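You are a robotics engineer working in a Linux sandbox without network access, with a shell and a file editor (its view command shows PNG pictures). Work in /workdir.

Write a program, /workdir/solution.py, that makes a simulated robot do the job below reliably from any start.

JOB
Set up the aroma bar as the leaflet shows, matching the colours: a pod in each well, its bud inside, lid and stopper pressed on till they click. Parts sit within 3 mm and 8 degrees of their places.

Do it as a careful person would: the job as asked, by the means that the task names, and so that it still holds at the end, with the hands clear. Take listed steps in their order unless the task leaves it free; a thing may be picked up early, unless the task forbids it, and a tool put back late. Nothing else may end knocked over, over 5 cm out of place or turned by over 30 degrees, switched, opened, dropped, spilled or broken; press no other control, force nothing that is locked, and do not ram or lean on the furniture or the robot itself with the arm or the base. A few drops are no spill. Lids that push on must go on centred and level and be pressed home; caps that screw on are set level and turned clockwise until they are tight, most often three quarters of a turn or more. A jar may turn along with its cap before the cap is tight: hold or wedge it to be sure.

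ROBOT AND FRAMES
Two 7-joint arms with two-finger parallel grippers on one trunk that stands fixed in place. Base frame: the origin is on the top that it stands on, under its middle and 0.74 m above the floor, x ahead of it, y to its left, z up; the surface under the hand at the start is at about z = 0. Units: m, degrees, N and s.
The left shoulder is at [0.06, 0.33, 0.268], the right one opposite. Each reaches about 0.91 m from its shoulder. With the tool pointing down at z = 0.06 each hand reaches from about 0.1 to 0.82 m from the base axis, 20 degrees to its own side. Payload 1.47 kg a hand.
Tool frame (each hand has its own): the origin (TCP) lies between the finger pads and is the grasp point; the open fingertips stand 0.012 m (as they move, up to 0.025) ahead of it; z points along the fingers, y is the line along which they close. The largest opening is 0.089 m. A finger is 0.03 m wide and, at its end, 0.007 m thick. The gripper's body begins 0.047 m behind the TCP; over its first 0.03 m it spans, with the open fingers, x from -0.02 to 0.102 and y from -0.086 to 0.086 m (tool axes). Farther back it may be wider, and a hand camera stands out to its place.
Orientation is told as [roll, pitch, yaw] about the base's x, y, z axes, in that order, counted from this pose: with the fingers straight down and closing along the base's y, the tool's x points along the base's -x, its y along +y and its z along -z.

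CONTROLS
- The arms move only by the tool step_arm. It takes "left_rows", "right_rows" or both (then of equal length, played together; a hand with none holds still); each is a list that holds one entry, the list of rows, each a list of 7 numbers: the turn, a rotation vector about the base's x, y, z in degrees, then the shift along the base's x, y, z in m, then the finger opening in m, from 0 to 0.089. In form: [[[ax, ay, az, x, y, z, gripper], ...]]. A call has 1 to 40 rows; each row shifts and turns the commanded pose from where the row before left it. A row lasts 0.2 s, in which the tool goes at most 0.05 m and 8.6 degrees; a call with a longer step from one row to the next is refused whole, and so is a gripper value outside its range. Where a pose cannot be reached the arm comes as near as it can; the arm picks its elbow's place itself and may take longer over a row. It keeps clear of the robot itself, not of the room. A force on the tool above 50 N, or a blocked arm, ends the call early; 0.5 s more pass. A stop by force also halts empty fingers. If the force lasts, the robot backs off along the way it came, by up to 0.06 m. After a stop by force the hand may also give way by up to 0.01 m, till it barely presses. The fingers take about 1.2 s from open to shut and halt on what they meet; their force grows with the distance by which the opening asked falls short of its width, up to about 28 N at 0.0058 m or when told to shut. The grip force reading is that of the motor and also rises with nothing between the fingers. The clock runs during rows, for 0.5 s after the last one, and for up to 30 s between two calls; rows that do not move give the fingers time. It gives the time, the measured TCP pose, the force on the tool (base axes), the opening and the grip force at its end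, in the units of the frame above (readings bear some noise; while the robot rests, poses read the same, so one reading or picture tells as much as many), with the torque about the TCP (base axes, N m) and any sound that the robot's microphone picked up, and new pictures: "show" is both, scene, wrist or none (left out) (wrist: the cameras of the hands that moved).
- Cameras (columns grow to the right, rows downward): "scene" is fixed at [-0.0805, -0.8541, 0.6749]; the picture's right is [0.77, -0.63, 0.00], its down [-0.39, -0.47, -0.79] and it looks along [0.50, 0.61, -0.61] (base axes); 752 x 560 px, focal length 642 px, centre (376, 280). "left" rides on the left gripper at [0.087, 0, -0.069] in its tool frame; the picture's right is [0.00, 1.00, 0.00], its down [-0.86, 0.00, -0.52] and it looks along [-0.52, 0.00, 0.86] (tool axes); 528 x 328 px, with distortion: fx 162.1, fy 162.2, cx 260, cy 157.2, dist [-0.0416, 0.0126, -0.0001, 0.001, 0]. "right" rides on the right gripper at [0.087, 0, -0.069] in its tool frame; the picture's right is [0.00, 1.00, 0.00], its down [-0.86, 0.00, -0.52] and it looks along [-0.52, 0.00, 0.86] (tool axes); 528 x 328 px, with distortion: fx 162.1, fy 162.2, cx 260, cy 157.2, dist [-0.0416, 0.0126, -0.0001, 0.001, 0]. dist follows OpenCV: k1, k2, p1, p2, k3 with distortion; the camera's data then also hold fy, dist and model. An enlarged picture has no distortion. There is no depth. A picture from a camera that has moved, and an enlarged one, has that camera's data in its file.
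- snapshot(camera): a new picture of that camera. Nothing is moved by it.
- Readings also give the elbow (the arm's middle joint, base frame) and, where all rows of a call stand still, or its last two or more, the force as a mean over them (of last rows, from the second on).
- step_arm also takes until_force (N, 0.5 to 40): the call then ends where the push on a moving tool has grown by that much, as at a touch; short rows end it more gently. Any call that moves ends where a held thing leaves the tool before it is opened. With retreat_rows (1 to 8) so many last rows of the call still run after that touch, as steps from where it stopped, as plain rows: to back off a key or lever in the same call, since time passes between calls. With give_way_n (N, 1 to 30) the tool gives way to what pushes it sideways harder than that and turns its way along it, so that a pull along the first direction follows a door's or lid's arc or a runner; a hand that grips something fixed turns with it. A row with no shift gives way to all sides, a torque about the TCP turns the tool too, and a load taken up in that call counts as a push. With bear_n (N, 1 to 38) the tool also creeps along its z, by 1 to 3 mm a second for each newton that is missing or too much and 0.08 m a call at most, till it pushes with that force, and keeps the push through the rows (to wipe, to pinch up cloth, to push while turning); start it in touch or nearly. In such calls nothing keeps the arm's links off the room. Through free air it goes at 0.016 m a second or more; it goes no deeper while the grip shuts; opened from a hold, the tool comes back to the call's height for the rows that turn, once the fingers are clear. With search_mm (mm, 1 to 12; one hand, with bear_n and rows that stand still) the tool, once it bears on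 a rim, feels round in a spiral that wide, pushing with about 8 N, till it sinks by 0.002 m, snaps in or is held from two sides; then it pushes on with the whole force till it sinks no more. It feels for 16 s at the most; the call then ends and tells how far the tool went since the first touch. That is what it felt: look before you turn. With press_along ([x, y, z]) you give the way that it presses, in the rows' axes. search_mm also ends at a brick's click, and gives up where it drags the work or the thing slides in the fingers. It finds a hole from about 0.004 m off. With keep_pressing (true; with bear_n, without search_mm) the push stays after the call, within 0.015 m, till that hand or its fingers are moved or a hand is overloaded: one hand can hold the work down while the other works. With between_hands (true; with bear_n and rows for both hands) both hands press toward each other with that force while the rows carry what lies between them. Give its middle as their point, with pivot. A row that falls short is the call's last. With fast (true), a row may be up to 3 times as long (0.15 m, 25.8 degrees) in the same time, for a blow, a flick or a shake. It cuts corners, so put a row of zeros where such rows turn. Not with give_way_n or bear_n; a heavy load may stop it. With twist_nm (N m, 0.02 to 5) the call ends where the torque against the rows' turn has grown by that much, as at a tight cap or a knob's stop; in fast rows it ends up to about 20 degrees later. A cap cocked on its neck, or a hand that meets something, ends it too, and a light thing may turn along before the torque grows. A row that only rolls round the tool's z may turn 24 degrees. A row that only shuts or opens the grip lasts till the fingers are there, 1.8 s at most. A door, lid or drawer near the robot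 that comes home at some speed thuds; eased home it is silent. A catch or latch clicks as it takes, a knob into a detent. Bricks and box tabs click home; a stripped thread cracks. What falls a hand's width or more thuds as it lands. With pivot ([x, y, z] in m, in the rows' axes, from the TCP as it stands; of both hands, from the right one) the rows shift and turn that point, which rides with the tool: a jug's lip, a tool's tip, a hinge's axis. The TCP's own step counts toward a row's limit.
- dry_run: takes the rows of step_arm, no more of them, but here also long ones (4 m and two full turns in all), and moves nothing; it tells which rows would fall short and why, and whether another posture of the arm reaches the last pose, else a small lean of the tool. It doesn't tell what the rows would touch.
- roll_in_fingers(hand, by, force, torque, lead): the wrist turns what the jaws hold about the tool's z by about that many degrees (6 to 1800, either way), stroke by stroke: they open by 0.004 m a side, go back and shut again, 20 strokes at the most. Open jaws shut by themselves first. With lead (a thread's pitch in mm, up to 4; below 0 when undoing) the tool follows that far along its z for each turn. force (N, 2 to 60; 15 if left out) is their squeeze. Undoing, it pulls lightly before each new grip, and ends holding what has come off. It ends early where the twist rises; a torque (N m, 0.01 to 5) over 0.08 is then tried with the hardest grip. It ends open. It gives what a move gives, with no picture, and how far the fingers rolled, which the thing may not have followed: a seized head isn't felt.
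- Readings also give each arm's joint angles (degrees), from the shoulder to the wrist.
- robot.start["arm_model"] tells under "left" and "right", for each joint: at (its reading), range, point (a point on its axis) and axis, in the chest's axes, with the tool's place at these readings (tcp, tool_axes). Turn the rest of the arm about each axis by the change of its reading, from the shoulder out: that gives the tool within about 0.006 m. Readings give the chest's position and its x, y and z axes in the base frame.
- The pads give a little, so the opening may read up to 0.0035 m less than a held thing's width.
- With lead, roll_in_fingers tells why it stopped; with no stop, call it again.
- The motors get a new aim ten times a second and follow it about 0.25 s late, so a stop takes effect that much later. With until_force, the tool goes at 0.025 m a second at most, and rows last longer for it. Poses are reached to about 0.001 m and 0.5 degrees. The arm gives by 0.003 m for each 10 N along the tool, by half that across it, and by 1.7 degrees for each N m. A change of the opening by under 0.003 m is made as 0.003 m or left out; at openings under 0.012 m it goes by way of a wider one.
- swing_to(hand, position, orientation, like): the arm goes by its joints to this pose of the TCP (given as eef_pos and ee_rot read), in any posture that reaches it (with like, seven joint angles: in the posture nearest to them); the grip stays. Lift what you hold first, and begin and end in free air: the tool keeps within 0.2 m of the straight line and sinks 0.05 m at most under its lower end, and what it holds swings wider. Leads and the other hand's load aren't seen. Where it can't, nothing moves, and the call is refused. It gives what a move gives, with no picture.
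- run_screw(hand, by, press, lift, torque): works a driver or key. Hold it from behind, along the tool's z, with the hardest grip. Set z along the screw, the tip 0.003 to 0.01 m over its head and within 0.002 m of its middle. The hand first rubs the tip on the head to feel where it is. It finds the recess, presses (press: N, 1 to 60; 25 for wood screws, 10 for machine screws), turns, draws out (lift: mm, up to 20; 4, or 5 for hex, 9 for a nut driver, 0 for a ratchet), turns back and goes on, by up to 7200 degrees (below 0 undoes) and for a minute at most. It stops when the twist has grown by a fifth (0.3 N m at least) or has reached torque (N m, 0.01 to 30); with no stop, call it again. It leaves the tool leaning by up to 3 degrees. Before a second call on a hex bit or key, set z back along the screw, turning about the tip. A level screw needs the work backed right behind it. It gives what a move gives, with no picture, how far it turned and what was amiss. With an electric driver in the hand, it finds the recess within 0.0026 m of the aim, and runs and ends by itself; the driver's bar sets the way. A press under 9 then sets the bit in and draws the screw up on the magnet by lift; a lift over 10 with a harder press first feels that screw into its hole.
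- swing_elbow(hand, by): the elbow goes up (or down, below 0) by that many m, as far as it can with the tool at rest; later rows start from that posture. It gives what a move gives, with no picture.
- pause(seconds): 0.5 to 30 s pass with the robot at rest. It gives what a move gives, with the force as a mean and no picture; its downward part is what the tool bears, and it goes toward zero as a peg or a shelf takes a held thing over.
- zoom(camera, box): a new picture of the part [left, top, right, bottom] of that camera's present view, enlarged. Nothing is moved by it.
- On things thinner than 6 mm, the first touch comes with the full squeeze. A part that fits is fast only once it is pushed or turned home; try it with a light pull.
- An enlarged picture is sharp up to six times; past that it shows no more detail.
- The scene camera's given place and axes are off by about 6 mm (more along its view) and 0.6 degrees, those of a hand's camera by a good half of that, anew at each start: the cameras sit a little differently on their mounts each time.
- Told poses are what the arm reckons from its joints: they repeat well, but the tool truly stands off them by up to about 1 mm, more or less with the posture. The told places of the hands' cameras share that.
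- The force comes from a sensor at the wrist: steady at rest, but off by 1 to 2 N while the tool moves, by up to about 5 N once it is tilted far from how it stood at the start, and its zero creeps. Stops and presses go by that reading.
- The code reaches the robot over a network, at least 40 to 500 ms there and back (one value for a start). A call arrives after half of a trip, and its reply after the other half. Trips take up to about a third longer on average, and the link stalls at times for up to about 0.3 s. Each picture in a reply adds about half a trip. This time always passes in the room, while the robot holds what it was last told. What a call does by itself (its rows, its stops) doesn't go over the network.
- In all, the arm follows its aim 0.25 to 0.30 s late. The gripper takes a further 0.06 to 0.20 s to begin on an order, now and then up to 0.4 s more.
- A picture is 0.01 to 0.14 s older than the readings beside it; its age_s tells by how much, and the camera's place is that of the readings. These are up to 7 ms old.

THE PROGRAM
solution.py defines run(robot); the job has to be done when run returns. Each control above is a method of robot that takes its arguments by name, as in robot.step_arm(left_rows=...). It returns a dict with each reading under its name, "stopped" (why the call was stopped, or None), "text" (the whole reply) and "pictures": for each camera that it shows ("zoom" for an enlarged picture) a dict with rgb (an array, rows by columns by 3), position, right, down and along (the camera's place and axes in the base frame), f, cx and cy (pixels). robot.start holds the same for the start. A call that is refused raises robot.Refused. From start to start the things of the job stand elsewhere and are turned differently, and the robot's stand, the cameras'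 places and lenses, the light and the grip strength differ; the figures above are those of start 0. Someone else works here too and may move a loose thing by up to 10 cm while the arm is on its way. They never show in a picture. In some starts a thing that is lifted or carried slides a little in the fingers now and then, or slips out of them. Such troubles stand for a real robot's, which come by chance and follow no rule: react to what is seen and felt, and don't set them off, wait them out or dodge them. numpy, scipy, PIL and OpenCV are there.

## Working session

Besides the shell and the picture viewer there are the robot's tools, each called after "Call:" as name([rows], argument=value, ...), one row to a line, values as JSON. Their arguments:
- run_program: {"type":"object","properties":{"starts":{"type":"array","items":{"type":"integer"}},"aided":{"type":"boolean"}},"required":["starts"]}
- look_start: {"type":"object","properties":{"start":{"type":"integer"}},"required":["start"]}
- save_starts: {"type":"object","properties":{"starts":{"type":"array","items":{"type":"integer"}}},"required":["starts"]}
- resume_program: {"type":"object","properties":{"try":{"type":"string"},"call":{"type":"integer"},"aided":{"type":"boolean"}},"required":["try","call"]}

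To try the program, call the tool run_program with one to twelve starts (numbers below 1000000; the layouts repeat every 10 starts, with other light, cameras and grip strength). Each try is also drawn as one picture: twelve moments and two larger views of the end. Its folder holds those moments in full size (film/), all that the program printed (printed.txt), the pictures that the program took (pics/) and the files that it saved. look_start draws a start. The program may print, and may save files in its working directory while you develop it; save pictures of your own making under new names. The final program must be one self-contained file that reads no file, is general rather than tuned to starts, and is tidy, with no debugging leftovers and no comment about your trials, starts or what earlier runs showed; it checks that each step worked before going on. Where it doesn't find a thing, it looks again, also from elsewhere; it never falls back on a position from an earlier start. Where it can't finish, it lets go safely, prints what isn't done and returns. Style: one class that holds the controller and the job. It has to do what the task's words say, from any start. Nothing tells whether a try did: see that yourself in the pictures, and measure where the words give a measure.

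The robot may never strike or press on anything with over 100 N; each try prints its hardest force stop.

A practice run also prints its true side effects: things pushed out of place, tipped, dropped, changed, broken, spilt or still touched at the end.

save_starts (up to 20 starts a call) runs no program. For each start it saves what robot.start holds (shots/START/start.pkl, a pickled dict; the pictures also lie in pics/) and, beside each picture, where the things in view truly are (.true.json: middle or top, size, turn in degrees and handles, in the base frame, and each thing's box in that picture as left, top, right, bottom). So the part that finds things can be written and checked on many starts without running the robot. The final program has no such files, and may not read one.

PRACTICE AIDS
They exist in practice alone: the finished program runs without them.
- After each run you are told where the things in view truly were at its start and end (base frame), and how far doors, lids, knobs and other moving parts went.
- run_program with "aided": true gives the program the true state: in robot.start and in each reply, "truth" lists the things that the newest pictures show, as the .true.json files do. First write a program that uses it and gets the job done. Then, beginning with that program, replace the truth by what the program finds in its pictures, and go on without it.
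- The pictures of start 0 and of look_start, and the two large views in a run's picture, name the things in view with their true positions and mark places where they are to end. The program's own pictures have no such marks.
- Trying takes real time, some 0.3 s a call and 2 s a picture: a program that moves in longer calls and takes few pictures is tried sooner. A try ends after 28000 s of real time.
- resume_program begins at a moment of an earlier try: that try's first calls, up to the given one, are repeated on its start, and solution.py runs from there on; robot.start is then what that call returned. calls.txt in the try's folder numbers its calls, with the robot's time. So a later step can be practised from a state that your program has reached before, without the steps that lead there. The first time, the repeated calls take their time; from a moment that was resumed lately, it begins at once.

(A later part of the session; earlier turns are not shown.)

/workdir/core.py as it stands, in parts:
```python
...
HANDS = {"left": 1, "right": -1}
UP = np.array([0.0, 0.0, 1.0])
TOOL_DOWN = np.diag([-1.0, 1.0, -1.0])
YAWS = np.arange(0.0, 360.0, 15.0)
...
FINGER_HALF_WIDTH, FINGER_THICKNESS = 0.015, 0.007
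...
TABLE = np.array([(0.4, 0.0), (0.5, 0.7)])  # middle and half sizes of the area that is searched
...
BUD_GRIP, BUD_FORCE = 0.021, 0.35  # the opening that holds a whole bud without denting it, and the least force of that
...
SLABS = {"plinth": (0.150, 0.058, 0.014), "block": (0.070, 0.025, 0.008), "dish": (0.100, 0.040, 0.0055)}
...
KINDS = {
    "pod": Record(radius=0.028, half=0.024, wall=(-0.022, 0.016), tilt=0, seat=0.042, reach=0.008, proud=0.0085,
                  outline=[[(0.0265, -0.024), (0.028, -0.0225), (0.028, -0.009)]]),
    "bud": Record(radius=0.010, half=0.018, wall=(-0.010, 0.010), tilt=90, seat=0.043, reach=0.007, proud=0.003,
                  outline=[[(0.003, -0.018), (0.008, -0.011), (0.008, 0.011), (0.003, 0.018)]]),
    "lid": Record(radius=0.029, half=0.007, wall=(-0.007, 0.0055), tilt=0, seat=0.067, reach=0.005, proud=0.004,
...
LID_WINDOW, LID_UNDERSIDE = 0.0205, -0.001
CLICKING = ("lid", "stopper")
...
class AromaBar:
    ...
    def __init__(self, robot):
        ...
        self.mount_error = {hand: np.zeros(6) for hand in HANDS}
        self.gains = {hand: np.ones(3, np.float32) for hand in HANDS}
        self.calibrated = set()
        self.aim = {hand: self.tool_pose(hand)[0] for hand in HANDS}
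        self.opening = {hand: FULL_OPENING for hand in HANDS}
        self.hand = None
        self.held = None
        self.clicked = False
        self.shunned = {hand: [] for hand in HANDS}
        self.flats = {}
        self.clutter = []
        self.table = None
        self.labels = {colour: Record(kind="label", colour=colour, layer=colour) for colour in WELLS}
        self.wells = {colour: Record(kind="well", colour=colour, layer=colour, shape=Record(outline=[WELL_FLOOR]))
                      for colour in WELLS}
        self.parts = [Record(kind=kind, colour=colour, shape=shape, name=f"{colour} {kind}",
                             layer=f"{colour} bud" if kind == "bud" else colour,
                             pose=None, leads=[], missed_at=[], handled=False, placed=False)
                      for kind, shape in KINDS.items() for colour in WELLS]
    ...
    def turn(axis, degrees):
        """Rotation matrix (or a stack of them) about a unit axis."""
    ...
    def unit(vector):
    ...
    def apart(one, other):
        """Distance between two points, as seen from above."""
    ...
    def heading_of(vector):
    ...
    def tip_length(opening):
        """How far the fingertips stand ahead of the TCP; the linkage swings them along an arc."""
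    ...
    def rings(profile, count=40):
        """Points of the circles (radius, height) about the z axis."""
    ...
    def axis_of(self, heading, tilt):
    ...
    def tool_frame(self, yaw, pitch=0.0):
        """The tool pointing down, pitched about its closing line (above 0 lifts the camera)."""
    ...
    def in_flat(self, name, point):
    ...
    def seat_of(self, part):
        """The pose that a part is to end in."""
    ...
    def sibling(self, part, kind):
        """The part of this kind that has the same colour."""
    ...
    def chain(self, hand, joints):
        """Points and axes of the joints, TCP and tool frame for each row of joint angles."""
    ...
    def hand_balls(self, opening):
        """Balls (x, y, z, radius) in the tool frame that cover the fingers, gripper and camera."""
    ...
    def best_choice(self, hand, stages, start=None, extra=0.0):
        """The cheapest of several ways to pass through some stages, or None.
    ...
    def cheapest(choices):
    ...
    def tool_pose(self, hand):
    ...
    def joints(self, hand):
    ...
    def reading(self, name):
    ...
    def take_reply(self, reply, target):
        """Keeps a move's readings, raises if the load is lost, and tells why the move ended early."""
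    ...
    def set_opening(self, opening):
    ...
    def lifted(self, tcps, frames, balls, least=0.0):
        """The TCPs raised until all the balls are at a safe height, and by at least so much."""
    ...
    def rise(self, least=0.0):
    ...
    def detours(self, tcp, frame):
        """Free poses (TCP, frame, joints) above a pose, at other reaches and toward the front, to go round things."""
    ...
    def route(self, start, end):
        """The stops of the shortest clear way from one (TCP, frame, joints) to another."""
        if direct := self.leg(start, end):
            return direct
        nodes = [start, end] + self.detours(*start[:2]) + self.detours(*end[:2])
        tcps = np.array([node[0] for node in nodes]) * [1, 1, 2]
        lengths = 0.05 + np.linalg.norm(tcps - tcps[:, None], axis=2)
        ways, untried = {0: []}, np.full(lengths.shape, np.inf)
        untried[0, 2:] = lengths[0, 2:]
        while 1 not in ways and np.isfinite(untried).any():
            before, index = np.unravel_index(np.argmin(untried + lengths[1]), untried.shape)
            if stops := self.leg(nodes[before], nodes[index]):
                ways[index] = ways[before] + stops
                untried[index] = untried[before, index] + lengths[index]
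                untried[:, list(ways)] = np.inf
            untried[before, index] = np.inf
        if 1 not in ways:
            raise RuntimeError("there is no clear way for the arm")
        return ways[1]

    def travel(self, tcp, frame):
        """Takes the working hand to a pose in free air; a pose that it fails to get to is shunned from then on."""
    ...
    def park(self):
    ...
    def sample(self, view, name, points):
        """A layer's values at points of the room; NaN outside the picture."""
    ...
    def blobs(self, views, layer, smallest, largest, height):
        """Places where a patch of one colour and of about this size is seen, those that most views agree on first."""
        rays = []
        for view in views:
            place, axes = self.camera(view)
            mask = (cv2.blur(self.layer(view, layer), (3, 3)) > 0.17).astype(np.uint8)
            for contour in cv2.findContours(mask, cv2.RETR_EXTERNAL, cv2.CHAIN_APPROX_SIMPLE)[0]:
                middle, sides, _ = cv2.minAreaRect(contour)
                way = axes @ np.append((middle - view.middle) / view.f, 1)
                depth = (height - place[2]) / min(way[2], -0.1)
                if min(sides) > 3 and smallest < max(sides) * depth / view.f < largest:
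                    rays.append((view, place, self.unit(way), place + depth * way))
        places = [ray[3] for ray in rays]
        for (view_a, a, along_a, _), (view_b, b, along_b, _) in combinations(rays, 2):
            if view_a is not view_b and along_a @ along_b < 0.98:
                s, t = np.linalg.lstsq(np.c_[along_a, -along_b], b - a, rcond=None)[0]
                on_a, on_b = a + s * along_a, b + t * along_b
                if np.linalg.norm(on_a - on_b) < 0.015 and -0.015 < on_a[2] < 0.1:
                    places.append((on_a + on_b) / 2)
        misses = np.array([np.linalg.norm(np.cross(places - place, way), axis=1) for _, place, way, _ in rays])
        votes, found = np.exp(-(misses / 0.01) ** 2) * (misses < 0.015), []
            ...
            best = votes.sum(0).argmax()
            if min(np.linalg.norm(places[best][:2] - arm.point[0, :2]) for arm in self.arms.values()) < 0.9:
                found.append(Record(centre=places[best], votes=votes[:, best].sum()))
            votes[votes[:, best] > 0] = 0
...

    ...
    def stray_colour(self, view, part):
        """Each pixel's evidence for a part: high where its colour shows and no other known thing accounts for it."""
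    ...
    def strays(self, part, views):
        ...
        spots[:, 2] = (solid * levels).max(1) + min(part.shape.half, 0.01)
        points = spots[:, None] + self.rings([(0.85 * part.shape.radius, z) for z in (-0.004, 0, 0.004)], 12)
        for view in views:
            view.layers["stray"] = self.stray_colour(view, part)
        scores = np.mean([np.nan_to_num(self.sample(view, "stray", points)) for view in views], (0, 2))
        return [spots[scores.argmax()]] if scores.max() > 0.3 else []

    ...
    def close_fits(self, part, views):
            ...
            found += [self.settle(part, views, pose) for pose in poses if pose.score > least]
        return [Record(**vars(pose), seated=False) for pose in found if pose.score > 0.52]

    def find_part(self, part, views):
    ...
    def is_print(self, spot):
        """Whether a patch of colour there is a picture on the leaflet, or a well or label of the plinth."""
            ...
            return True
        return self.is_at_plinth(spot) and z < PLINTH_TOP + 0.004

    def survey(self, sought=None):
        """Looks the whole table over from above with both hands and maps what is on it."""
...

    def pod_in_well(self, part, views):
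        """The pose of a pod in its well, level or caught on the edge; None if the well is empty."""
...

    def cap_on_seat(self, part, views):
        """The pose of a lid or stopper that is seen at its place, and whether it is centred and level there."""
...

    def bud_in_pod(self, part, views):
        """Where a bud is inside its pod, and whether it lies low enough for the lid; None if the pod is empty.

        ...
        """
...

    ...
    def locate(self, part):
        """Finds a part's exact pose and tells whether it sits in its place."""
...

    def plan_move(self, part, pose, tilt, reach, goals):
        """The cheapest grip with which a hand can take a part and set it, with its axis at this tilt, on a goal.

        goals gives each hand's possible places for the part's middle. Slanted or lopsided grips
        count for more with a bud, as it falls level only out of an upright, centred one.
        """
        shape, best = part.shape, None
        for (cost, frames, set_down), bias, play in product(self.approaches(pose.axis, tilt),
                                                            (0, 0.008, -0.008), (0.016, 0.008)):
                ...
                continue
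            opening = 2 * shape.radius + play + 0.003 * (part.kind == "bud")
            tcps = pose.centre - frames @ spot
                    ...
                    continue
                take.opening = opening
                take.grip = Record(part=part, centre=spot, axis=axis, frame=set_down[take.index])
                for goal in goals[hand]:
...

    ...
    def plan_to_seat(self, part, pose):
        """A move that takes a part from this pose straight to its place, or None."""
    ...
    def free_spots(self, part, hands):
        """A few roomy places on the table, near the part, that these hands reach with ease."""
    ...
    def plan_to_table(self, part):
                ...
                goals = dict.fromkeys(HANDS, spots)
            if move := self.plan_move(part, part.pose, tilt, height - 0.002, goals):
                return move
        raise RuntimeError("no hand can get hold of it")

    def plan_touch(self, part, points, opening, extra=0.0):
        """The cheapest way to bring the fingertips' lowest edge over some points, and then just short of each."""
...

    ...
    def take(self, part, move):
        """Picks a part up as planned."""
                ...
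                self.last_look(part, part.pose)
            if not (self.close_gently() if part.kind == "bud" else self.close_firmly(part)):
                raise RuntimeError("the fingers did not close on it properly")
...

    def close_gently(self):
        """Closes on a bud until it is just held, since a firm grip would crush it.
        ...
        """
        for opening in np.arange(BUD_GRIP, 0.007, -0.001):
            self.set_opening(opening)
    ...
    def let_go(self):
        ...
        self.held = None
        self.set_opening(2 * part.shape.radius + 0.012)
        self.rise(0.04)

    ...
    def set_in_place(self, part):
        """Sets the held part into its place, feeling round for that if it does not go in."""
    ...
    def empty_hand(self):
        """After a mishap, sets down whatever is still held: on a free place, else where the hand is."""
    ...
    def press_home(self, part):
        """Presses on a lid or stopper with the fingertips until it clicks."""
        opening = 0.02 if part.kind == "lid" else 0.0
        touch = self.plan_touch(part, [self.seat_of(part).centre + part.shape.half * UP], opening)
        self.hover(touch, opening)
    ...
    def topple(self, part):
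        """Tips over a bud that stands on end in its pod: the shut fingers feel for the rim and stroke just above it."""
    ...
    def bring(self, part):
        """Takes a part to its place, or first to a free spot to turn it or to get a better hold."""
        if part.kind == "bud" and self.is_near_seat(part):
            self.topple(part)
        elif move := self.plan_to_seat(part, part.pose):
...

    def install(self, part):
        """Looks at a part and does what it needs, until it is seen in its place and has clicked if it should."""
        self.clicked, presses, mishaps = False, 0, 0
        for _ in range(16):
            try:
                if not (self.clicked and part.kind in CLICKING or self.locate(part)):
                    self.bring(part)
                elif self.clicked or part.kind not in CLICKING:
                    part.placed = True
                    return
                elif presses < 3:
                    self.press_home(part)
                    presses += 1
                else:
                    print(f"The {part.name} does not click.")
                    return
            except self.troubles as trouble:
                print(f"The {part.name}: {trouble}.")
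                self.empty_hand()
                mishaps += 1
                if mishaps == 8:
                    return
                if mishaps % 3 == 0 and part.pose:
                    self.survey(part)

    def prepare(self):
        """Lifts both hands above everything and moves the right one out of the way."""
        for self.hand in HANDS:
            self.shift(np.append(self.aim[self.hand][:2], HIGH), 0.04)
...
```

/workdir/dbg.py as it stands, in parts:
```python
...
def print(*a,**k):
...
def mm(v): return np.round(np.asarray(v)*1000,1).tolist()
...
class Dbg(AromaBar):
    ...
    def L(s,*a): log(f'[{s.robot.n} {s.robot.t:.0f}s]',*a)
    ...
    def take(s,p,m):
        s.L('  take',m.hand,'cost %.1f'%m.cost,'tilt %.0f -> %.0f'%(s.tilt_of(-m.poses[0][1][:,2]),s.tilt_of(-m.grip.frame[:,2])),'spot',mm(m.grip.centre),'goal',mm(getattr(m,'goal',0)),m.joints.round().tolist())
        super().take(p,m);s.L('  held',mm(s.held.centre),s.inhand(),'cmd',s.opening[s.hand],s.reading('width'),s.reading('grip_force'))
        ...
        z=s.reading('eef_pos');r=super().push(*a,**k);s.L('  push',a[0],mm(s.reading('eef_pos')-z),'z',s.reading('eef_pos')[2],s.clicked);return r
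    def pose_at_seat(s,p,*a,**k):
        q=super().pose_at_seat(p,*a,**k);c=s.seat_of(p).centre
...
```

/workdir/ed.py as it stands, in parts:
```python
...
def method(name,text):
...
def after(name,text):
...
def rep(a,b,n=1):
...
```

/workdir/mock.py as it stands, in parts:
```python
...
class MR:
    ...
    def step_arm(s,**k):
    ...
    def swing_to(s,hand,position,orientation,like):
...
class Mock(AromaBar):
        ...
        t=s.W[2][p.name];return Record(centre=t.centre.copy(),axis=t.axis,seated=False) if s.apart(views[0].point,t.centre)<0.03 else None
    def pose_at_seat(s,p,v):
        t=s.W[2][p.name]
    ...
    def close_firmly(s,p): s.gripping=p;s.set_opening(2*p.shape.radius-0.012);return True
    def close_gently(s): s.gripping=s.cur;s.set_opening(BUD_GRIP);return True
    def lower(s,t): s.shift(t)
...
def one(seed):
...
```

View /workdir/v/o.png

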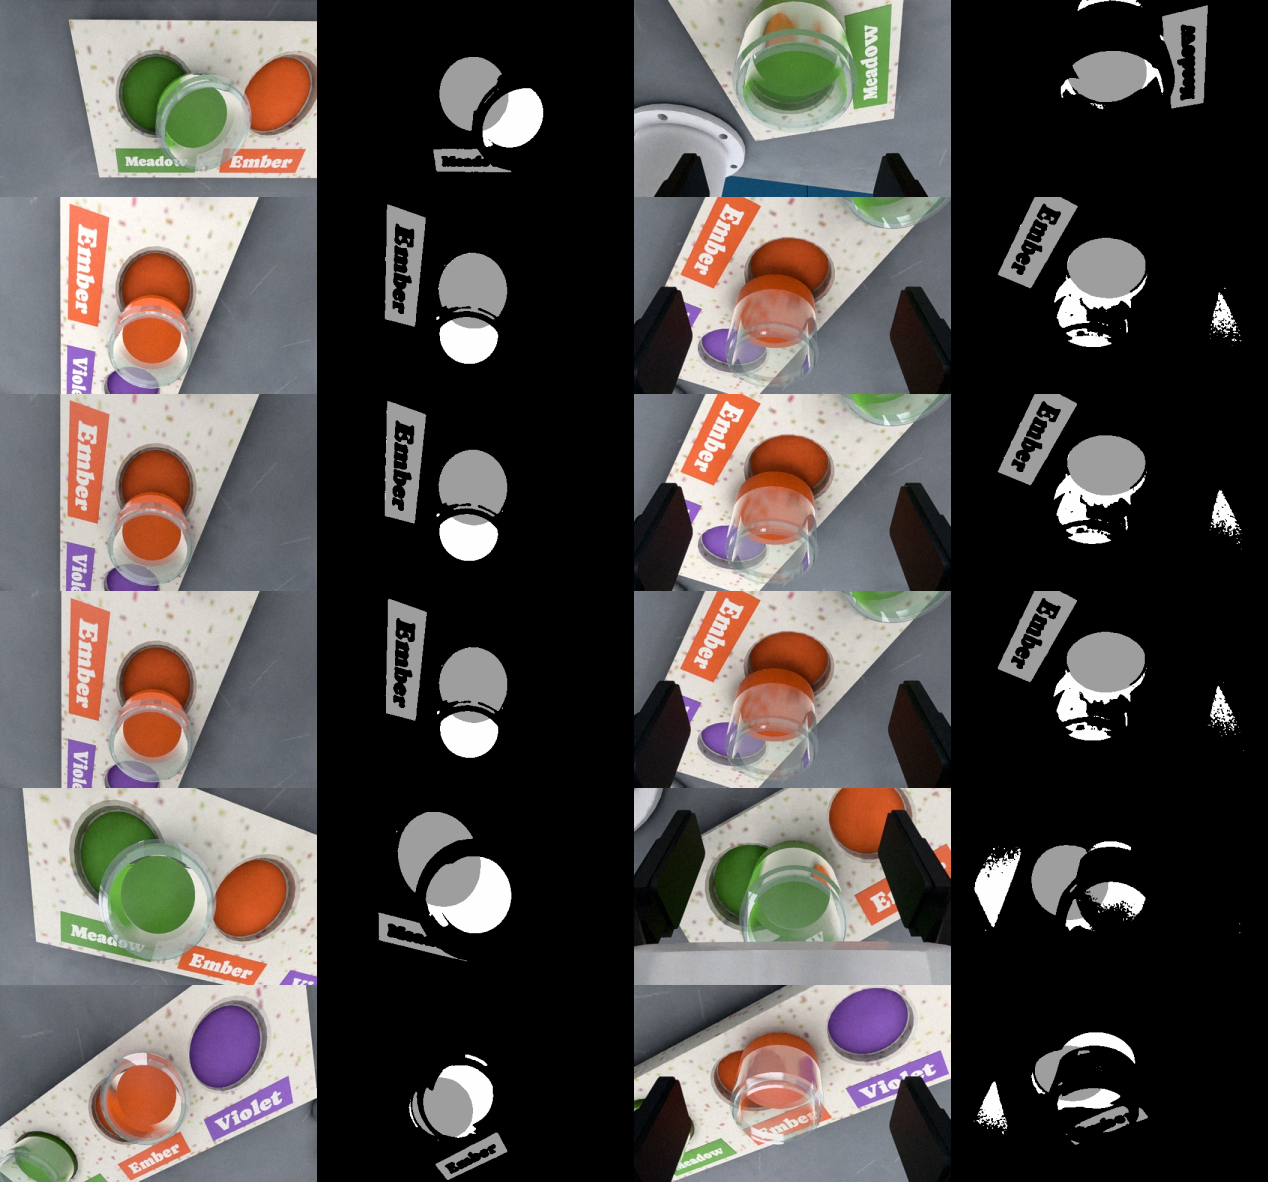

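```bash
cd /workdir && export OMP_NUM_THREADS=1 OPENBLAS_NUM_THREADS=1 && python3 - <<'E'
from ed import *
rep('''        points = spots[:, None] + self.rings([(0.85 * part.shape.radius, z) for z in (-0.004, 0, 0.004)], 12)
        for view in views:
            view.layers["stray"] = self.stray_colour(view, part)
        scores = np.mean([np.nan_to_num(self.sample(view, "stray", points)) for view in views], (0, 2))
''','''        radii = np.interp((0.4, 0.8), (0, 1), (LID_WINDOW * (part.kind == "lid"), part.shape.radius))
        points = spots[:, None] + self.rings(product(radii, (-0.003, 0.003)), 10)
        for view in views:
            view.layers["stray"] = self.stray_colour(view, part)
        scores = np.average([np.nan_to_num(self.sample(view, "stray", points)).mean(1) for view in views], 0,
                            [self.unit(view.place - seat)[2] ** 6 for view in views])
''')
rep('''        return [Record(**vars(pose), seated=False) for pose in found if pose.score > 0.52]''',
'''        return [Record(**vars(pose), seated=False) for pose in found
                if pose.score > (0.48 if self.is_at_plinth(pose.centre) else 0.52)]''')
method('is_at_plinth','')
after('in_flat','''
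    def is_at_plinth(self, point):
        return (np.abs(self.in_flat("plinth", point)) < SLABS["plinth"])[:2].all()
''')
E
sed -i 's/f>330/f>250/' t_st.py; python3 t_st.py | cut -c1-190
```

```text
72 violet bud 258 f373 1 find ('0.72 tilt 90 hd 78', ([-1.7, -0.7, -0.0], 120, -111.0)) | lead [('0.60 tilt 90 hd 82', ([16.0, 11.0, -28.0], 120, -111.0))] 1.1s
72 violet bud 263 f157 1 find - | lead [('0.69 tilt 90 hd 100', ([442.5, -144.5, -28.0], 120, -111.0))] 0.7s
72 violet bud 286 f235 1 find - | lead [('0.73 tilt 90 hd 70', ([-0.4, -0.9, 0.0], 120, -111.0))] 1.2s
74 green bud 306 f481 1 find ('0.84 tilt 90 hd 88', ([1.0, 1.1, 0.0], 0, -89.0)) | lead [('0.72 tilt 90 hd 87', ([0.6, 0.8, 0.0], 0, -89.0))] 1.3s
74 green bud 312 f436 1 find ('0.72 tilt 90 hd 89', ([0.7, 1.0, 0.0], 0, -89.0)) | lead [('0.68 tilt 90 hd 86', ([1.1, 0.8, 0.0], 0, -89.0))] 1.0s
74 green bud 337 f235 1 find - | lead [('0.72 tilt 90 hd 96', ([-0.7, -2.5, -0.0], 0, -89.0))] 1.4s
77 violet stopper 590 f580 1 find ('0.74 tilt 0 hd 5', ([0.1, 0.1, -0.5], 0, -64.0)) | lead [('0.68 tilt 0 hd 104', ([0.2, 0.1, -0.5], 0, -64.0))] 1.4s
77 violet stopper 594 f157 1 find - | lead [('0.66 tilt 0 hd -32', ([0.9, 0.2, -0.5], 0, -64.0))] 0.6s
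77 violet stopper 606 f235 1 find - | lead [('0.63 tilt 0 hd -2', ([1.2, 1.1, -0.5], 0, -64.0))] 0.9s
73 violet stopper 702 f442 1 find ('0.53 tilt 169 hd 86', ([0.4, 3.7, 1.0], 90, -3.0)) | lead [('0.41 tilt 0 hd -36', ([0.7, 2.8, 0.5], 90, -3.0))] 1.6s
73 violet stopper 707 f157 1 find - | lead [('0.57 tilt 0 hd -125', ([-0.0, 2.3, 0.5], 90, -3.0))] 0.6s
73 violet stopper 718 f235 1 find - | lead [('0.58 tilt 0 hd 162', ([1.3, 7.5, 0.5], 90, -3.0))] 1.0s
75 orange stopper 458 f436 1 find ('0.84 tilt 0 hd -0', ([-0.5, -0.0, -0.5], 0, 170.0)) | lead [('0.74 tilt 0 hd 8', ([-0.8, 0.0, -0.5], 0, 170.0))] 1.7s
75 orange stopper 470 f157 1 find - | lead [('0.52 tilt 0 hd 129', ([0.7, 0.2, -0.5], 0, 170.0))] 0.6s
75 orange stopper 494 f235 1 find - | lead [('0.71 tilt 0 hd -123', ([0.4, -1.1, -0.5], 0, 170.0))] 1.0s
73 green bud 312 f477 1 find ('0.75 tilt 90 hd -0', ([-1.6, 1.5, 0.0], 60, 6.0)) | lead [('0.63 tilt 90 hd -2', ([-1.1, 1.6, -0.0], 60, 6.0))] 1.3s
73 green bud 316 f439 1 find ('0.61 tilt 90 hd 1', ([-1.8, 1.2, 0.0], 60, 6.0)) | lead [('0.62 tilt 90 hd -0', ([-1.4, 1.5, 0.0], 60, 6.0))] 0.9s
73 green bud 343 f235 0 find - | lead [('0.73 tilt 90 hd 4', ([-2.0, -1.1, -0.0], 60, 6.0))] 1.1s
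73 orange pod 121 f300 1 find ('0.63 tilt 180 hd -83', ([0.5, -2.1, -28.0], 0, 117.0)) | lead [('0.50 tilt 0 hd -88', ([0.2, 1.6, 0.0], 0, 117.0))] 1.5s
73 orange pod 126 f157 0 find - | lead [('0.55 tilt 0 hd -48', ([-3.2, -21.7, -0.0], 0, 117.0))] 0.5s
73 orange pod 195 f235 0 find - | lead [('0.59 tilt 0 hd -34', ([1.0, 8.6, 0.0], 0, 117.0))] 1.4s
73 green pod 65 f300 1 find ('0.50 tilt 0 hd 125', ([-0.0, 0.3, 0.0], 0, 54.0)) | lead [('0.42 tilt 0 hd 127', ([-0.1, 0.3, 0.0], 0, 54.0))] 1.2s
73 green pod 69 f157 0 find - | lead [('0.66 tilt 0 hd 131', ([337.9, -231.2, -28.0], 0, 54.0))] 0.5s
73 green pod 195 f235 0 find - | lead [('0.58 tilt 0 hd 99', ([337.3, -231.0, -28.0], 0, 54.0))] 1.0s
```

```bash
cd /workdir && cat t_vp.py | head -30; grep -h REFUSED runs/03[5-8]_*/log.txt | sed -E 's/([0-9]\.[0-9]{3})[0-9]+/\1/g' | cut -c1-260; grep -B8 -m1 NOWAY runs/038_start77/log.txt | cut -c1-170
```

```text
from mock import *
def setup(seed):
    j=make(seed);core.print=lambda *a:None;j.prepare();j.survey();j.flats=dict(j.W[0]);return j
def parts_gap(j,hand,q,tcps,frames,balls,without=None):
    other = next(name for name in HANDS if name != hand)
    middles, radii = j.arm_balls(other, j.joints(other)[None])
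    oth=j.parked[other]
    tool, sizes = tcps[:, None] + balls[:, :3] @ frames.transpose(0, 2, 1), balls[:, 3]
    body = sizes > 0.012
    links, radii = j.arm_balls(hand, q)
    ts = np.linalg.norm(tool[:, :, None] - links[:, None, :6], axis=3) - radii[:6]
    return dict(things=(j.distance(tool,j.solids(without))-sizes).min(1),other=(j.distance(tool,oth)-sizes).min(1),robot=(j.distance(tool, j.robot_solids()) - sizes - 0.015 * body).min(1),sh=(ts.min(2)-sizes-0.035).min(1),
      lthings=(j.distance(links,j.solids(without))-radii).min(1),lother=(j.distance(links,oth)-radii).min(1),lrobot=(j.distance(links,j.robot_solids()[:3])-radii).min(1))
if __name__=='__main__':
  for seed,name in ((8,'green pod'),(3,'orange lid')):
    j=setup(seed);p=part_of(j,name);print(name,j.hand,[mm(j.tool_pose(h)[0]) for h in HANDS])
    old=j.best_choice
    def bc(hand,stages,**k):
        out=[]
        for tcps,frames,op,wo in stages:
            q,st=j.postures(hand,tcps,frames);g=parts_gap(j,hand,q,tcps,frames,j.hand_balls(op))
            out.append(''.join('-' if not np.isfinite(st[i]) else (min(g,key=lambda k:g[k][i]).replace('lthings','T').replace('lother','O').replace('lrobot','R')[0] if min(v[i] for v in g.values())<0 else '.') for i in range(len(q))))
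        print(hand,out);return old(hand,stages,**k)
    j.best_choice=bc
    for h in HANDS: j.viewpoints(h,p.pose.centre,(8,42),0.06,part=p)
REFUSED step_arm {'left_rows': [[[-7.000, -0.112, 0.043, -0.031, 0.112, 0.002, 0.045], [-6.636, 1.473e-15, 0.0, 0.0, 0.010, 0.004, 0.045], [-6.636, 1.473e-15, 0.0, 0.0, 0.011, 0.003, 0.045], [-6.636, 1.473e-15, 0.0, 0.0, 0.011, 0.002, 0.045], [-6.636, 1.473e-1
REFUSED swing_to {'hand': 'right', 'position': [0.199, -0.058, 0.158], 'orientation': [6.361e-15, -36.201, -63.849], 'like': [78.723, -3.354, 0.0, 134.372, -21.378, 79.874, -27.757]} it found no way there; nothing moved
REFUSED swing_to {'hand': 'right', 'position': [0.201, -0.060, 0.113], 'orientation': [0.0, -36.201, 161.150], 'like': [41.634, -7.020, 0.0, 147.988, 35.000, 63.660, 37.693]} it found no way there; nothing moved
REFUSED swing_to {'hand': 'right', 'position': [0.174, -0.136, 0.138], 'orientation': [0.0, -35.100, 122.313], 'like': [26.958, -49.980, 0.0, 175.653, 39.449, 64.304, 63.830]} it found no way there; nothing moved
REFUSED swing_to {'hand': 'right', 'position': [0.216, -0.049, 0.138], 'orientation': [0.0, -35.100, -147.686], 'like': [52.464, 5.714, 0.0, 126.258, 11.555, 81.607, 15.005]} it found no way there; nothing moved
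[872 1657s]   find violet stopper 2 None
[908 1720s] survey cpu 6.4 {'plinth': [0.349, 0.359, 50.45], 'leaflet': [0.525, 0.13, -133.2], 'block': [0.315, 0.022, 47.7], 'dish': [0.432, 0.186, 48.35]} [[0.84, 0.22]
    sv violet stopper [407.0, 394.9, 10.5] tilt 0 hd 0 sc 0.00 | err [0.0, -0.1, -28.5] true tilt 0 yaw -64.0
[915 1740s]   find violet stopper 2 None
[919 1751s]   find violet stopper 2 None
PRINT The violet stopper: it was not found.
[927 1766s]   find violet stopper 2 None
[942 1810s]   find violet stopper 2 None
[942 1810s]   NOWAY right [-231.0, -237.0, 112.3] [203.6, -724.8, 380.0] there is no clear way for the arm
```

```bash
cd /workdir && export OMP_NUM_THREADS=1 OPENBLAS_NUM_THREADS=1 && python3 - <<'E'
from ed import *
rep('''                if pose.score > (0.48 if self.is_at_plinth(pose.centre) else 0.52)]''',
'''                if pose.score > (0.48 if self.is_at_plinth(pose.centre) else 0.52) and not self.is_print(pose.centre)]''')
# trail
rep('''        self.shunned = {hand: [] for hand in HANDS}
''','''        self.shunned = {hand: [] for hand in HANDS}
        self.trail = {hand: [] for hand in HANDS}
''')
rep("self.detours(*start[:2]) + self.detours(*end[:2])\n","self.detours(*start[:2]) + self.detours(*end[:2]) + self.trail[self.hand][-12:]\n")
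method('swing','''
    def glide(self, tcp, joints):
        """Plays a joint swing as rows, which may pass closer to the robot itself than a swing may."""
        _, _, tcps, frames = self.chain(self.hand, np.linspace(self.joints(self.hand), joints, 41))
        turns = Rotation.from_matrix(frames[1:] @ frames[:-1].transpose(0, 2, 1)).as_rotvec(degrees=True)
        shifts = np.diff(tcps + np.linspace(self.aim[self.hand] - tcps[0], tcp - tcps[-1], 41), axis=0)
        rows = np.c_[turns, shifts, np.full(40, self.opening[self.hand])]
        return self.robot.step_arm(**{f"{self.hand}_rows": [rows.tolist()]}, until_force=15)

    def swing(self, tcp, frame, joints):
        orientation = Rotation.from_matrix(frame @ TOOL_DOWN).as_euler("xyz", degrees=True)
        for _ in range(3):
            try:
                reply = self.robot.swing_to(hand=self.hand, position=tcp.tolist(),
                                            orientation=orientation.tolist(), like=joints.tolist())
            except self.robot.Refused:
                reply = self.glide(tcp, joints)
            ended = self.take_reply(reply, tcp)
            if "left the tool" not in ended:
                break
        if ended:
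            raise RuntimeError(f"the arm was stopped on its way ({ended})")
        self.trail[self.hand].append((tcp, frame, joints))
''')
rep('''            if min(np.linalg.norm(places[best][:2] - arm.point[0, :2]) for arm in self.arms.values()) < 0.9:
''','''            reach = min(self.apart(places[best], arm.point[0]) for arm in self.arms.values())
            if reach < 0.9 and places[best][0] > TABLE[0, 0] - TABLE[1, 0] - 0.03:
''')
# skewed grips
rep("def plan_move(self, part, pose, tilt, reach, goals):","def plan_move(self, part, pose, tilt, reach, goals, skew=0):")
rep('''        count for more with a bud, as it falls level only out of an upright, centred one.
        """
        shape, best = part.shape, None
''','''        count for more with a bud, as it falls level only out of an upright, centred one. With skew,
        a small part is taken as if it lay turned by so much.
        """
        shape, best = part.shape, None
        pose = Record(centre=pose.centre, axis=self.turn(UP, skew) @ pose.axis)
        wider = 2 * (shape.half - shape.radius) * abs(np.sin(np.radians(skew)))
''')
rep("opening = 2 * shape.radius + play + 0.003","opening = 2 * shape.radius + wider + play + 0.003")
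rep("take.opening = opening\n","take.opening, take.wider = opening, wider\n")
rep('''            if move := self.plan_move(part, part.pose, tilt, height - 0.002, goals):
                return move
''','''            is_small_and_lying = part.shape.radius < 0.02 and abs(now - 90) + abs(tilt - 90) < 20
            for skew in (0, 20, -20, 90, 45, -45, 70, -70) if is_small_and_lying else (0,):
                if move := self.plan_move(part, part.pose, tilt, height - 0.002, goals, skew):
                    return move
''')
rep("self.close_gently() if","self.close_gently(BUD_GRIP + move.wider) if")
rep("def close_gently(self):","def close_gently(self, first):")
rep("np.arange(BUD_GRIP, 0.007, -0.001)","np.arange(first, 0.007, -0.001)")
rep("self.set_opening(2 * part.shape.radius + 0.012)\n        self.rise(0.04)","self.set_opening(max(2 * part.shape.radius, self.reading(\"width\")) + 0.012)\n        self.rise(0.04)")
method('plan_touch','''
    def plan_touch(self, part, opening):
        """The cheapest way to bring the fingertips' lowest edge over a part in its place, and then just short of it."""
        top, choices = self.seat_of(part).centre + part.shape.half * UP, []
        for hand, pitch in product(HANDS, (0, 10, -10, 20, -20, 30, -30)):
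            frames = self.tool_frame(YAWS, pitch)
            tcps = top - frames @ [-np.sign(pitch) * FINGER_HALF_WIDTH, 0, self.tip_length(opening)]
            stages = [(self.lifted(tcps, frames, self.hand_balls(opening), 0.02), frames, opening, part),
                      (tcps + 0.004 * UP, frames, opening, part)]
            choices.append(self.best_choice(hand, stages, extra=abs(pitch) / 8))
        if not any(choices):
            raise RuntimeError("the fingertips cannot reach it")
        return self.cheapest(choices)
''')
rep("self.plan_touch(part, [self.seat_of(part).centre + part.shape.half * UP], opening)","self.plan_touch(part, opening)")
method('topple','''
    def lay_flat(self, bud):
        """Makes a bud that stands on end lie down: its pod is lifted, tipped to both sides and set back."""
        pod = self.sibling(bud, "pod")
        pod.pose = self.seat_of(pod)
        lean = self.axis_of(self.heading_of(bud.pose.centre - pod.pose.centre), 90)
        bud.pose = self.seat_of(bud)
        move = self.plan_to_seat(pod, pod.pose)
        if not move:
            raise RuntimeError("it stands on end, and no hand can get hold of its pod")
        pod.placed = False
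        self.take(pod, move)
        spots = self.free_spots(pod, [self.hand])
        turns, spots = self.turn(UP, np.tile(YAWS, len(spots))), np.repeat(spots, len(YAWS), 0)
        frames = [turns @ self.turn(lean, tilt) @ self.tool_pose(self.hand)[1] for tilt in (0, 45, 0, -45, 0)]
        rocking = self.best_choice(self.hand, [(spots + 0.15 * UP, frame, move.opening, pod) for frame in frames])
        for pose in rocking.poses if rocking else []:
            self.travel(*pose)
        self.set_in_place(pod)
''')
rep("self.topple(part)","self.lay_flat(part)")
method('install','''
    def install(self, part):
        """Looks at a part and does what it needs, until it is seen in its place and has clicked if it should."""
        self.clicked, presses, mishaps = False, 0, 0
        pod = self.sibling(part, "pod")
        for _ in range(12):
            try:
                if not (self.clicked and part.kind in CLICKING or self.locate(part)):
                    self.bring(part)
                elif self.clicked or part.kind not in CLICKING:
                    part.placed = True
                elif presses < 3:
                    self.press_home(part)
                    presses += 1
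                else:
                    print(f"The {part.name} does not click.")
                    return
            except self.troubles as trouble:
                print(f"The {part.name}: {trouble}.")
                self.empty_hand()
                mishaps += 1
                if mishaps == 3 and part.pose:
                    self.survey(part)
            if part is not pod and not pod.placed:
                self.install(pod)
            if part.placed or mishaps == 5 or part is not pod and not pod.placed:
                return
''')
method('run','''
    def is_due(self, part):
        """Whether a part is the first of its colour that is not in place."""
        return part is next((other for other in self.parts if other.colour == part.colour and not other.placed), None)

    def run(self):
        try:
            self.prepare()
            self.survey()
            for kind, _, part in product(KINDS, range(2), self.parts):
                if part.kind == kind and self.is_due(part):
                    self.install(part)
        except self.troubles as trouble:
            print(f"Giving up: {trouble}.")
        with suppress(*self.troubles):
            self.park()
        missing = [part.name for part in self.parts if not part.placed]
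        print(f"Not done: {', '.join(missing)}." if missing else "The aroma bar is set up.")
''')
s=open('dbg.py').read()
a=s.index('    def pose_at_seat');b=s.index('    def bud_in_pod')
blk=s[a:b]
s=s[:a]+blk.replace('pose_at_seat','cap_on_seat')+blk.replace('pose_at_seat','pod_in_well')+'''    def glide(s,t,q):
        r=super().glide(t,q);s.L('  GLIDE',mm(np.array(r[s.hand+'_eef_pos'])-t),np.round(np.array(r[s.hand+'_joint angles'])-q).tolist(),r['stopped']);return r
    @tag
    def lay_flat(s,p):
        s.L('  ROCK',p.name);super().lay_flat(p)
'''+s[b:]
s=s.replace("'spot',mm(m.grip.centre)","'wider',mm(m.wider),'spot',mm(m.grip.centre)")
open('dbg.py','w').write(s)
s=open('mock.py').read()
s=s.replace("def pose_at_seat(s,p,v):","def pod_in_well(s,p,v): return s.cap_on_seat(p,v)\n    def cap_on_seat(s,p,v):").replace("def close_gently(s):","def close_gently(s,f):").replace("topple","lay_flat")
open('mock.py','w').write(s)
E
tail -5 core.py; python3 mock.py "list(range(100,110))+[0,4]" -v | cut -c1-420
```

```text
        print(f"Not done: {', '.join(missing)}." if missing else "The aroma bar is set up.")


def run(robot):
    AromaBar(robot).run()
100: FAIL n=30 cpu=0 22, in run
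    self.survey()
    ~~~~~~~~~~~^^
  File "/workdir/mock.py", line 80, in survey
    super().survey(sought)
    ~~~~~~~~~~~~~~^^^^^^^^
  File "/workdir/core.py", line 982, in survey
    self.calibrate()
    ~~~~~~~~~~~~~~^^
  File "/workdir/core.py", line 1106, in calibrate
    if len(views) > 1 and self.fit_mount(views):
                          ~~~~~~~~~~~~~~^^^^^^^
  File "/workdir/core.py", line 1083, in fit_mount
    slopes = np.array([view.axes[:2, :2] for view in views])
                       ^^^^^^^^^
AttributeError: 'types.SimpleNamespace' object has no attribute 'axes'

101: FAIL n=30 cpu=0 22, in run
    self.survey()
    ~~~~~~~~~~~^^
  File "/workdir/mock.py", line 80, in survey
    super().survey(sought)
    ~~~~~~~~~~~~~~^^^^^^^^
  File "/workdir/core.py", line 982, in survey
    self.calibrate()
    ~~~~~~~~~~~~~~^^
  File "/workdir/core.py", line 1106, in calibrate
    if len(views) > 1 and self.fit_mount(views):
                          ~~~~~~~~~~~~~~^^^^^^^
  File "/workdir/core.py", line 1083, in fit_mount
    slopes = np.array([view.axes[:2, :2] for view in views])
                       ^^^^^^^^^
AttributeError: 'types.SimpleNamespace' object has no attribute 'axes'

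102: FAIL n=29 cpu=0 22, in run
    self.survey()
    ~~~~~~~~~~~^^
  File "/workdir/mock.py", line 80, in survey
    super().survey(sought)
    ~~~~~~~~~~~~~~^^^^^^^^
  File "/workdir/core.py", line 982, in survey
    self.calibrate()
    ~~~~~~~~~~~~~~^^
  File "/workdir/core.py", line 1106, in calibrate
    if len(views) > 1 and self.fit_mount(views):
                          ~~~~~~~~~~~~~~^^^^^^^
  File "/workdir/core.py", line 1083, in fit_mount
    slopes = np.array([view.axes[:2, :2] for view in views])
                       ^^^^^^^^^
AttributeError: 'types.SimpleNamespace' object has no attribute 'axes'

103: FAIL n=29 cpu=0 22, in run
    self.survey()
    ~~~~~~~~~~~^^
  File "/workdir/mock.py", line 80, in survey
    super().survey(sought)
    ~~~~~~~~~~~~~~^^^^^^^^
  File "/workdir/core.py", line 982, in survey
    self.calibrate()
    ~~~~~~~~~~~~~~^^
  File "/workdir/core.py", line 1106, in calibrate
    if len(views) > 1 and self.fit_mount(views):
                          ~~~~~~~~~~~~~~^^^^^^^
  File "/workdir/core.py", line 1083, in fit_mount
    slopes = np.array([view.axes[:2, :2] for view in views])
                       ^^^^^^^^^
AttributeError: 'types.SimpleNamespace' object has no attribute 'axes'

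104: FAIL n=28 cpu=0 22, in run
    self.survey()
    ~~~~~~~~~~~^^
  File "/workdir/mock.py", line 80, in survey
    super().survey(sought)
    ~~~~~~~~~~~~~~^^^^^^^^
  File "/workdir/core.py", line 982, in survey
    self.calibrate()
    ~~~~~~~~~~~~~~^^
  File "/workdir/core.py", line 1106, in calibrate
    if len(views) > 1 and self.fit_mount(views):
                          ~~~~~~~~~~~~~~^^^^^^^
  File "/workdir/core.py", line 1083, in fit_mount
    slopes = np.array([view.axes[:2, :2] for view in views])
                       ^^^^^^^^^
AttributeError: 'types.SimpleNamespace' object has no attribute 'axes'

105: FAIL n=31 cpu=0 22, in run
    self.survey()
    ~~~~~~~~~~~^^
  File "/workdir/mock.py", line 80, in survey
    super().survey(sought)
    ~~~~~~~~~~~~~~^^^^^^^^
  File "/workdir/core.py", line 982, in survey
    self.calibrate()
    ~~~~~~~~~~~~~~^^
  File "/workdir/core.py", line 1106, in calibrate
    if len(views) > 1 and self.fit_mount(views):
                          ~~~~~~~~~~~~~~^^^^^^^
  File "/workdir/core.py", line 1083, in fit_mount
    slopes = np.array([view.axes[:2, :2] for view in views])
                       ^^^^^^^^^
AttributeError: 'types.SimpleNamespace' object has no attribute 'axes'

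106: FAIL n=28 cpu=0 22, in run
    self.survey()
    ~~~~~~~~~~~^^
  File "/workdir/mock.py", line 80, in survey
    super().survey(sought)
    ~~~~~~~~~~~~~~^^^^^^^^
  File "/workdir/core.py", line 982, in survey
    self.calibrate()
    ~~~~~~~~~~~~~~^^
  File "/workdir/core.py", line 1106, in calibrate
    if len(views) > 1 and self.fit_mount(views):
                          ~~~~~~~~~~~~~~^^^^^^^
  File "/workdir/core.py", line 1083, in fit_mount
    slopes = np.array([view.axes[:2, :2] for view in views])
                       ^^^^^^^^^
AttributeError: 'types.SimpleNamespace' object has no attribute 'axes'

107: FAIL n=31 cpu=0 22, in run
    self.survey()
    ~~~~~~~~~~~^^
  File "/workdir/mock.py", line 80, in survey
    super().survey(sought)
    ~~~~~~~~~~~~~~^^^^^^^^
  File "/workdir/core.py", line 982, in survey
    self.calibrate()
    ~~~~~~~~~~~~~~^^
  File "/workdir/core.py", line 1106, in calibrate
    if len(views) > 1 and self.fit_mount(views):
                          ~~~~~~~~~~~~~~^^^^^^^
  File "/workdir/core.py", line 1083, in fit_mount
    slopes = np.array([view.axes[:2, :2] for view in views])
                       ^^^^^^^^^
AttributeError: 'types.SimpleNamespace' object has no attribute 'axes'

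108: FAIL n=30 cpu=0 22, in run
    self.survey()
    ~~~~~~~~~~~^^
  File "/workdir/mock.py", line 80, in survey
    super().survey(sought)
    ~~~~~~~~~~~~~~^^^^^^^^
  File "/workdir/core.py", line 982, in survey
    self.calibrate()
    ~~~~~~~~~~~~~~^^
  File "/workdir/core.py", line 1106, in calibrate
    if len(views) > 1 and self.fit_mount(views):
                          ~~~~~~~~~~~~~~^^^^^^^
  File "/workdir/core.py", line 1083, in fit_mount
    slopes = np.array([view.axes[:2, :2] for view in views])
                       ^^^^^^^^^
AttributeError: 'types.SimpleNamespace' object has no attribute 'axes'

109: FAIL n=29 cpu=0 22, in run
    self.survey()
    ~~~~~~~~~~~^^
  File "/workdir/mock.py", line 80, in survey
    super().survey(sought)
    ~~~~~~~~~~~~~~^^^^^^^^
  File "/workdir/core.py", line 982, in survey
    self.calibrate()
    ~~~~~~~~~~~~~~^^
  File "/workdir/core.py", line 1106, in calibrate
    if len(views) > 1 and self.fit_mount(views):
                          ~~~~~~~~~~~~~~^^^^^^^
  File "/workdir/core.py", line 1083, in fit_mount
    slopes = np.array([view.axes[:2, :2] for view in views])
                       ^^^^^^^^^
AttributeError: 'types.SimpleNamespace' object has no attribute 'axes'

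0: FAIL n=30 cpu=0 22, in run
    self.survey()
    ~~~~~~~~~~~^^
  File "/workdir/mock.py", line 80, in survey
    super().survey(sought)
    ~~~~~~~~~~~~~~^^^^^^^^
  File "/workdir/core.py", line 982, in survey
    self.calibrate()
    ~~~~~~~~~~~~~~^^
  File "/workdir/core.py", line 1106, in calibrate
    if len(views) > 1 and self.fit_mount(views):
                          ~~~~~~~~~~~~~~^^^^^^^
  File "/workdir/core.py", line 1083, in fit_mount
    slopes = np.array([view.axes[:2, :2] for view in views])
                       ^^^^^^^^^
AttributeError: 'types.SimpleNamespace' object has no attribute 'axes'

4: FAIL n=28 cpu=0 22, in run
    self.survey()
    ~~~~~~~~~~~^^
  File "/workdir/mock.py", line 80, in survey
    super().survey(sought)
    ~~~~~~~~~~~~~~^^^^^^^^
  File "/workdir/core.py", line 982, in survey
    self.calibrate()
    ~~~~~~~~~~~~~~^^
  File "/workdir/core.py", line 1106, in calibrate
    if len(views) > 1 and self.fit_mount(views):
                          ~~~~~~~~~~~~~~^^^^^^^
  File "/workdir/core.py", line 1083, in fit_mount
    slopes = np.array([view.axes[:2, :2] for view in views])
                       ^^^^^^^^^
AttributeError: 'types.SimpleNamespace' object has no attribute 'axes'
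```

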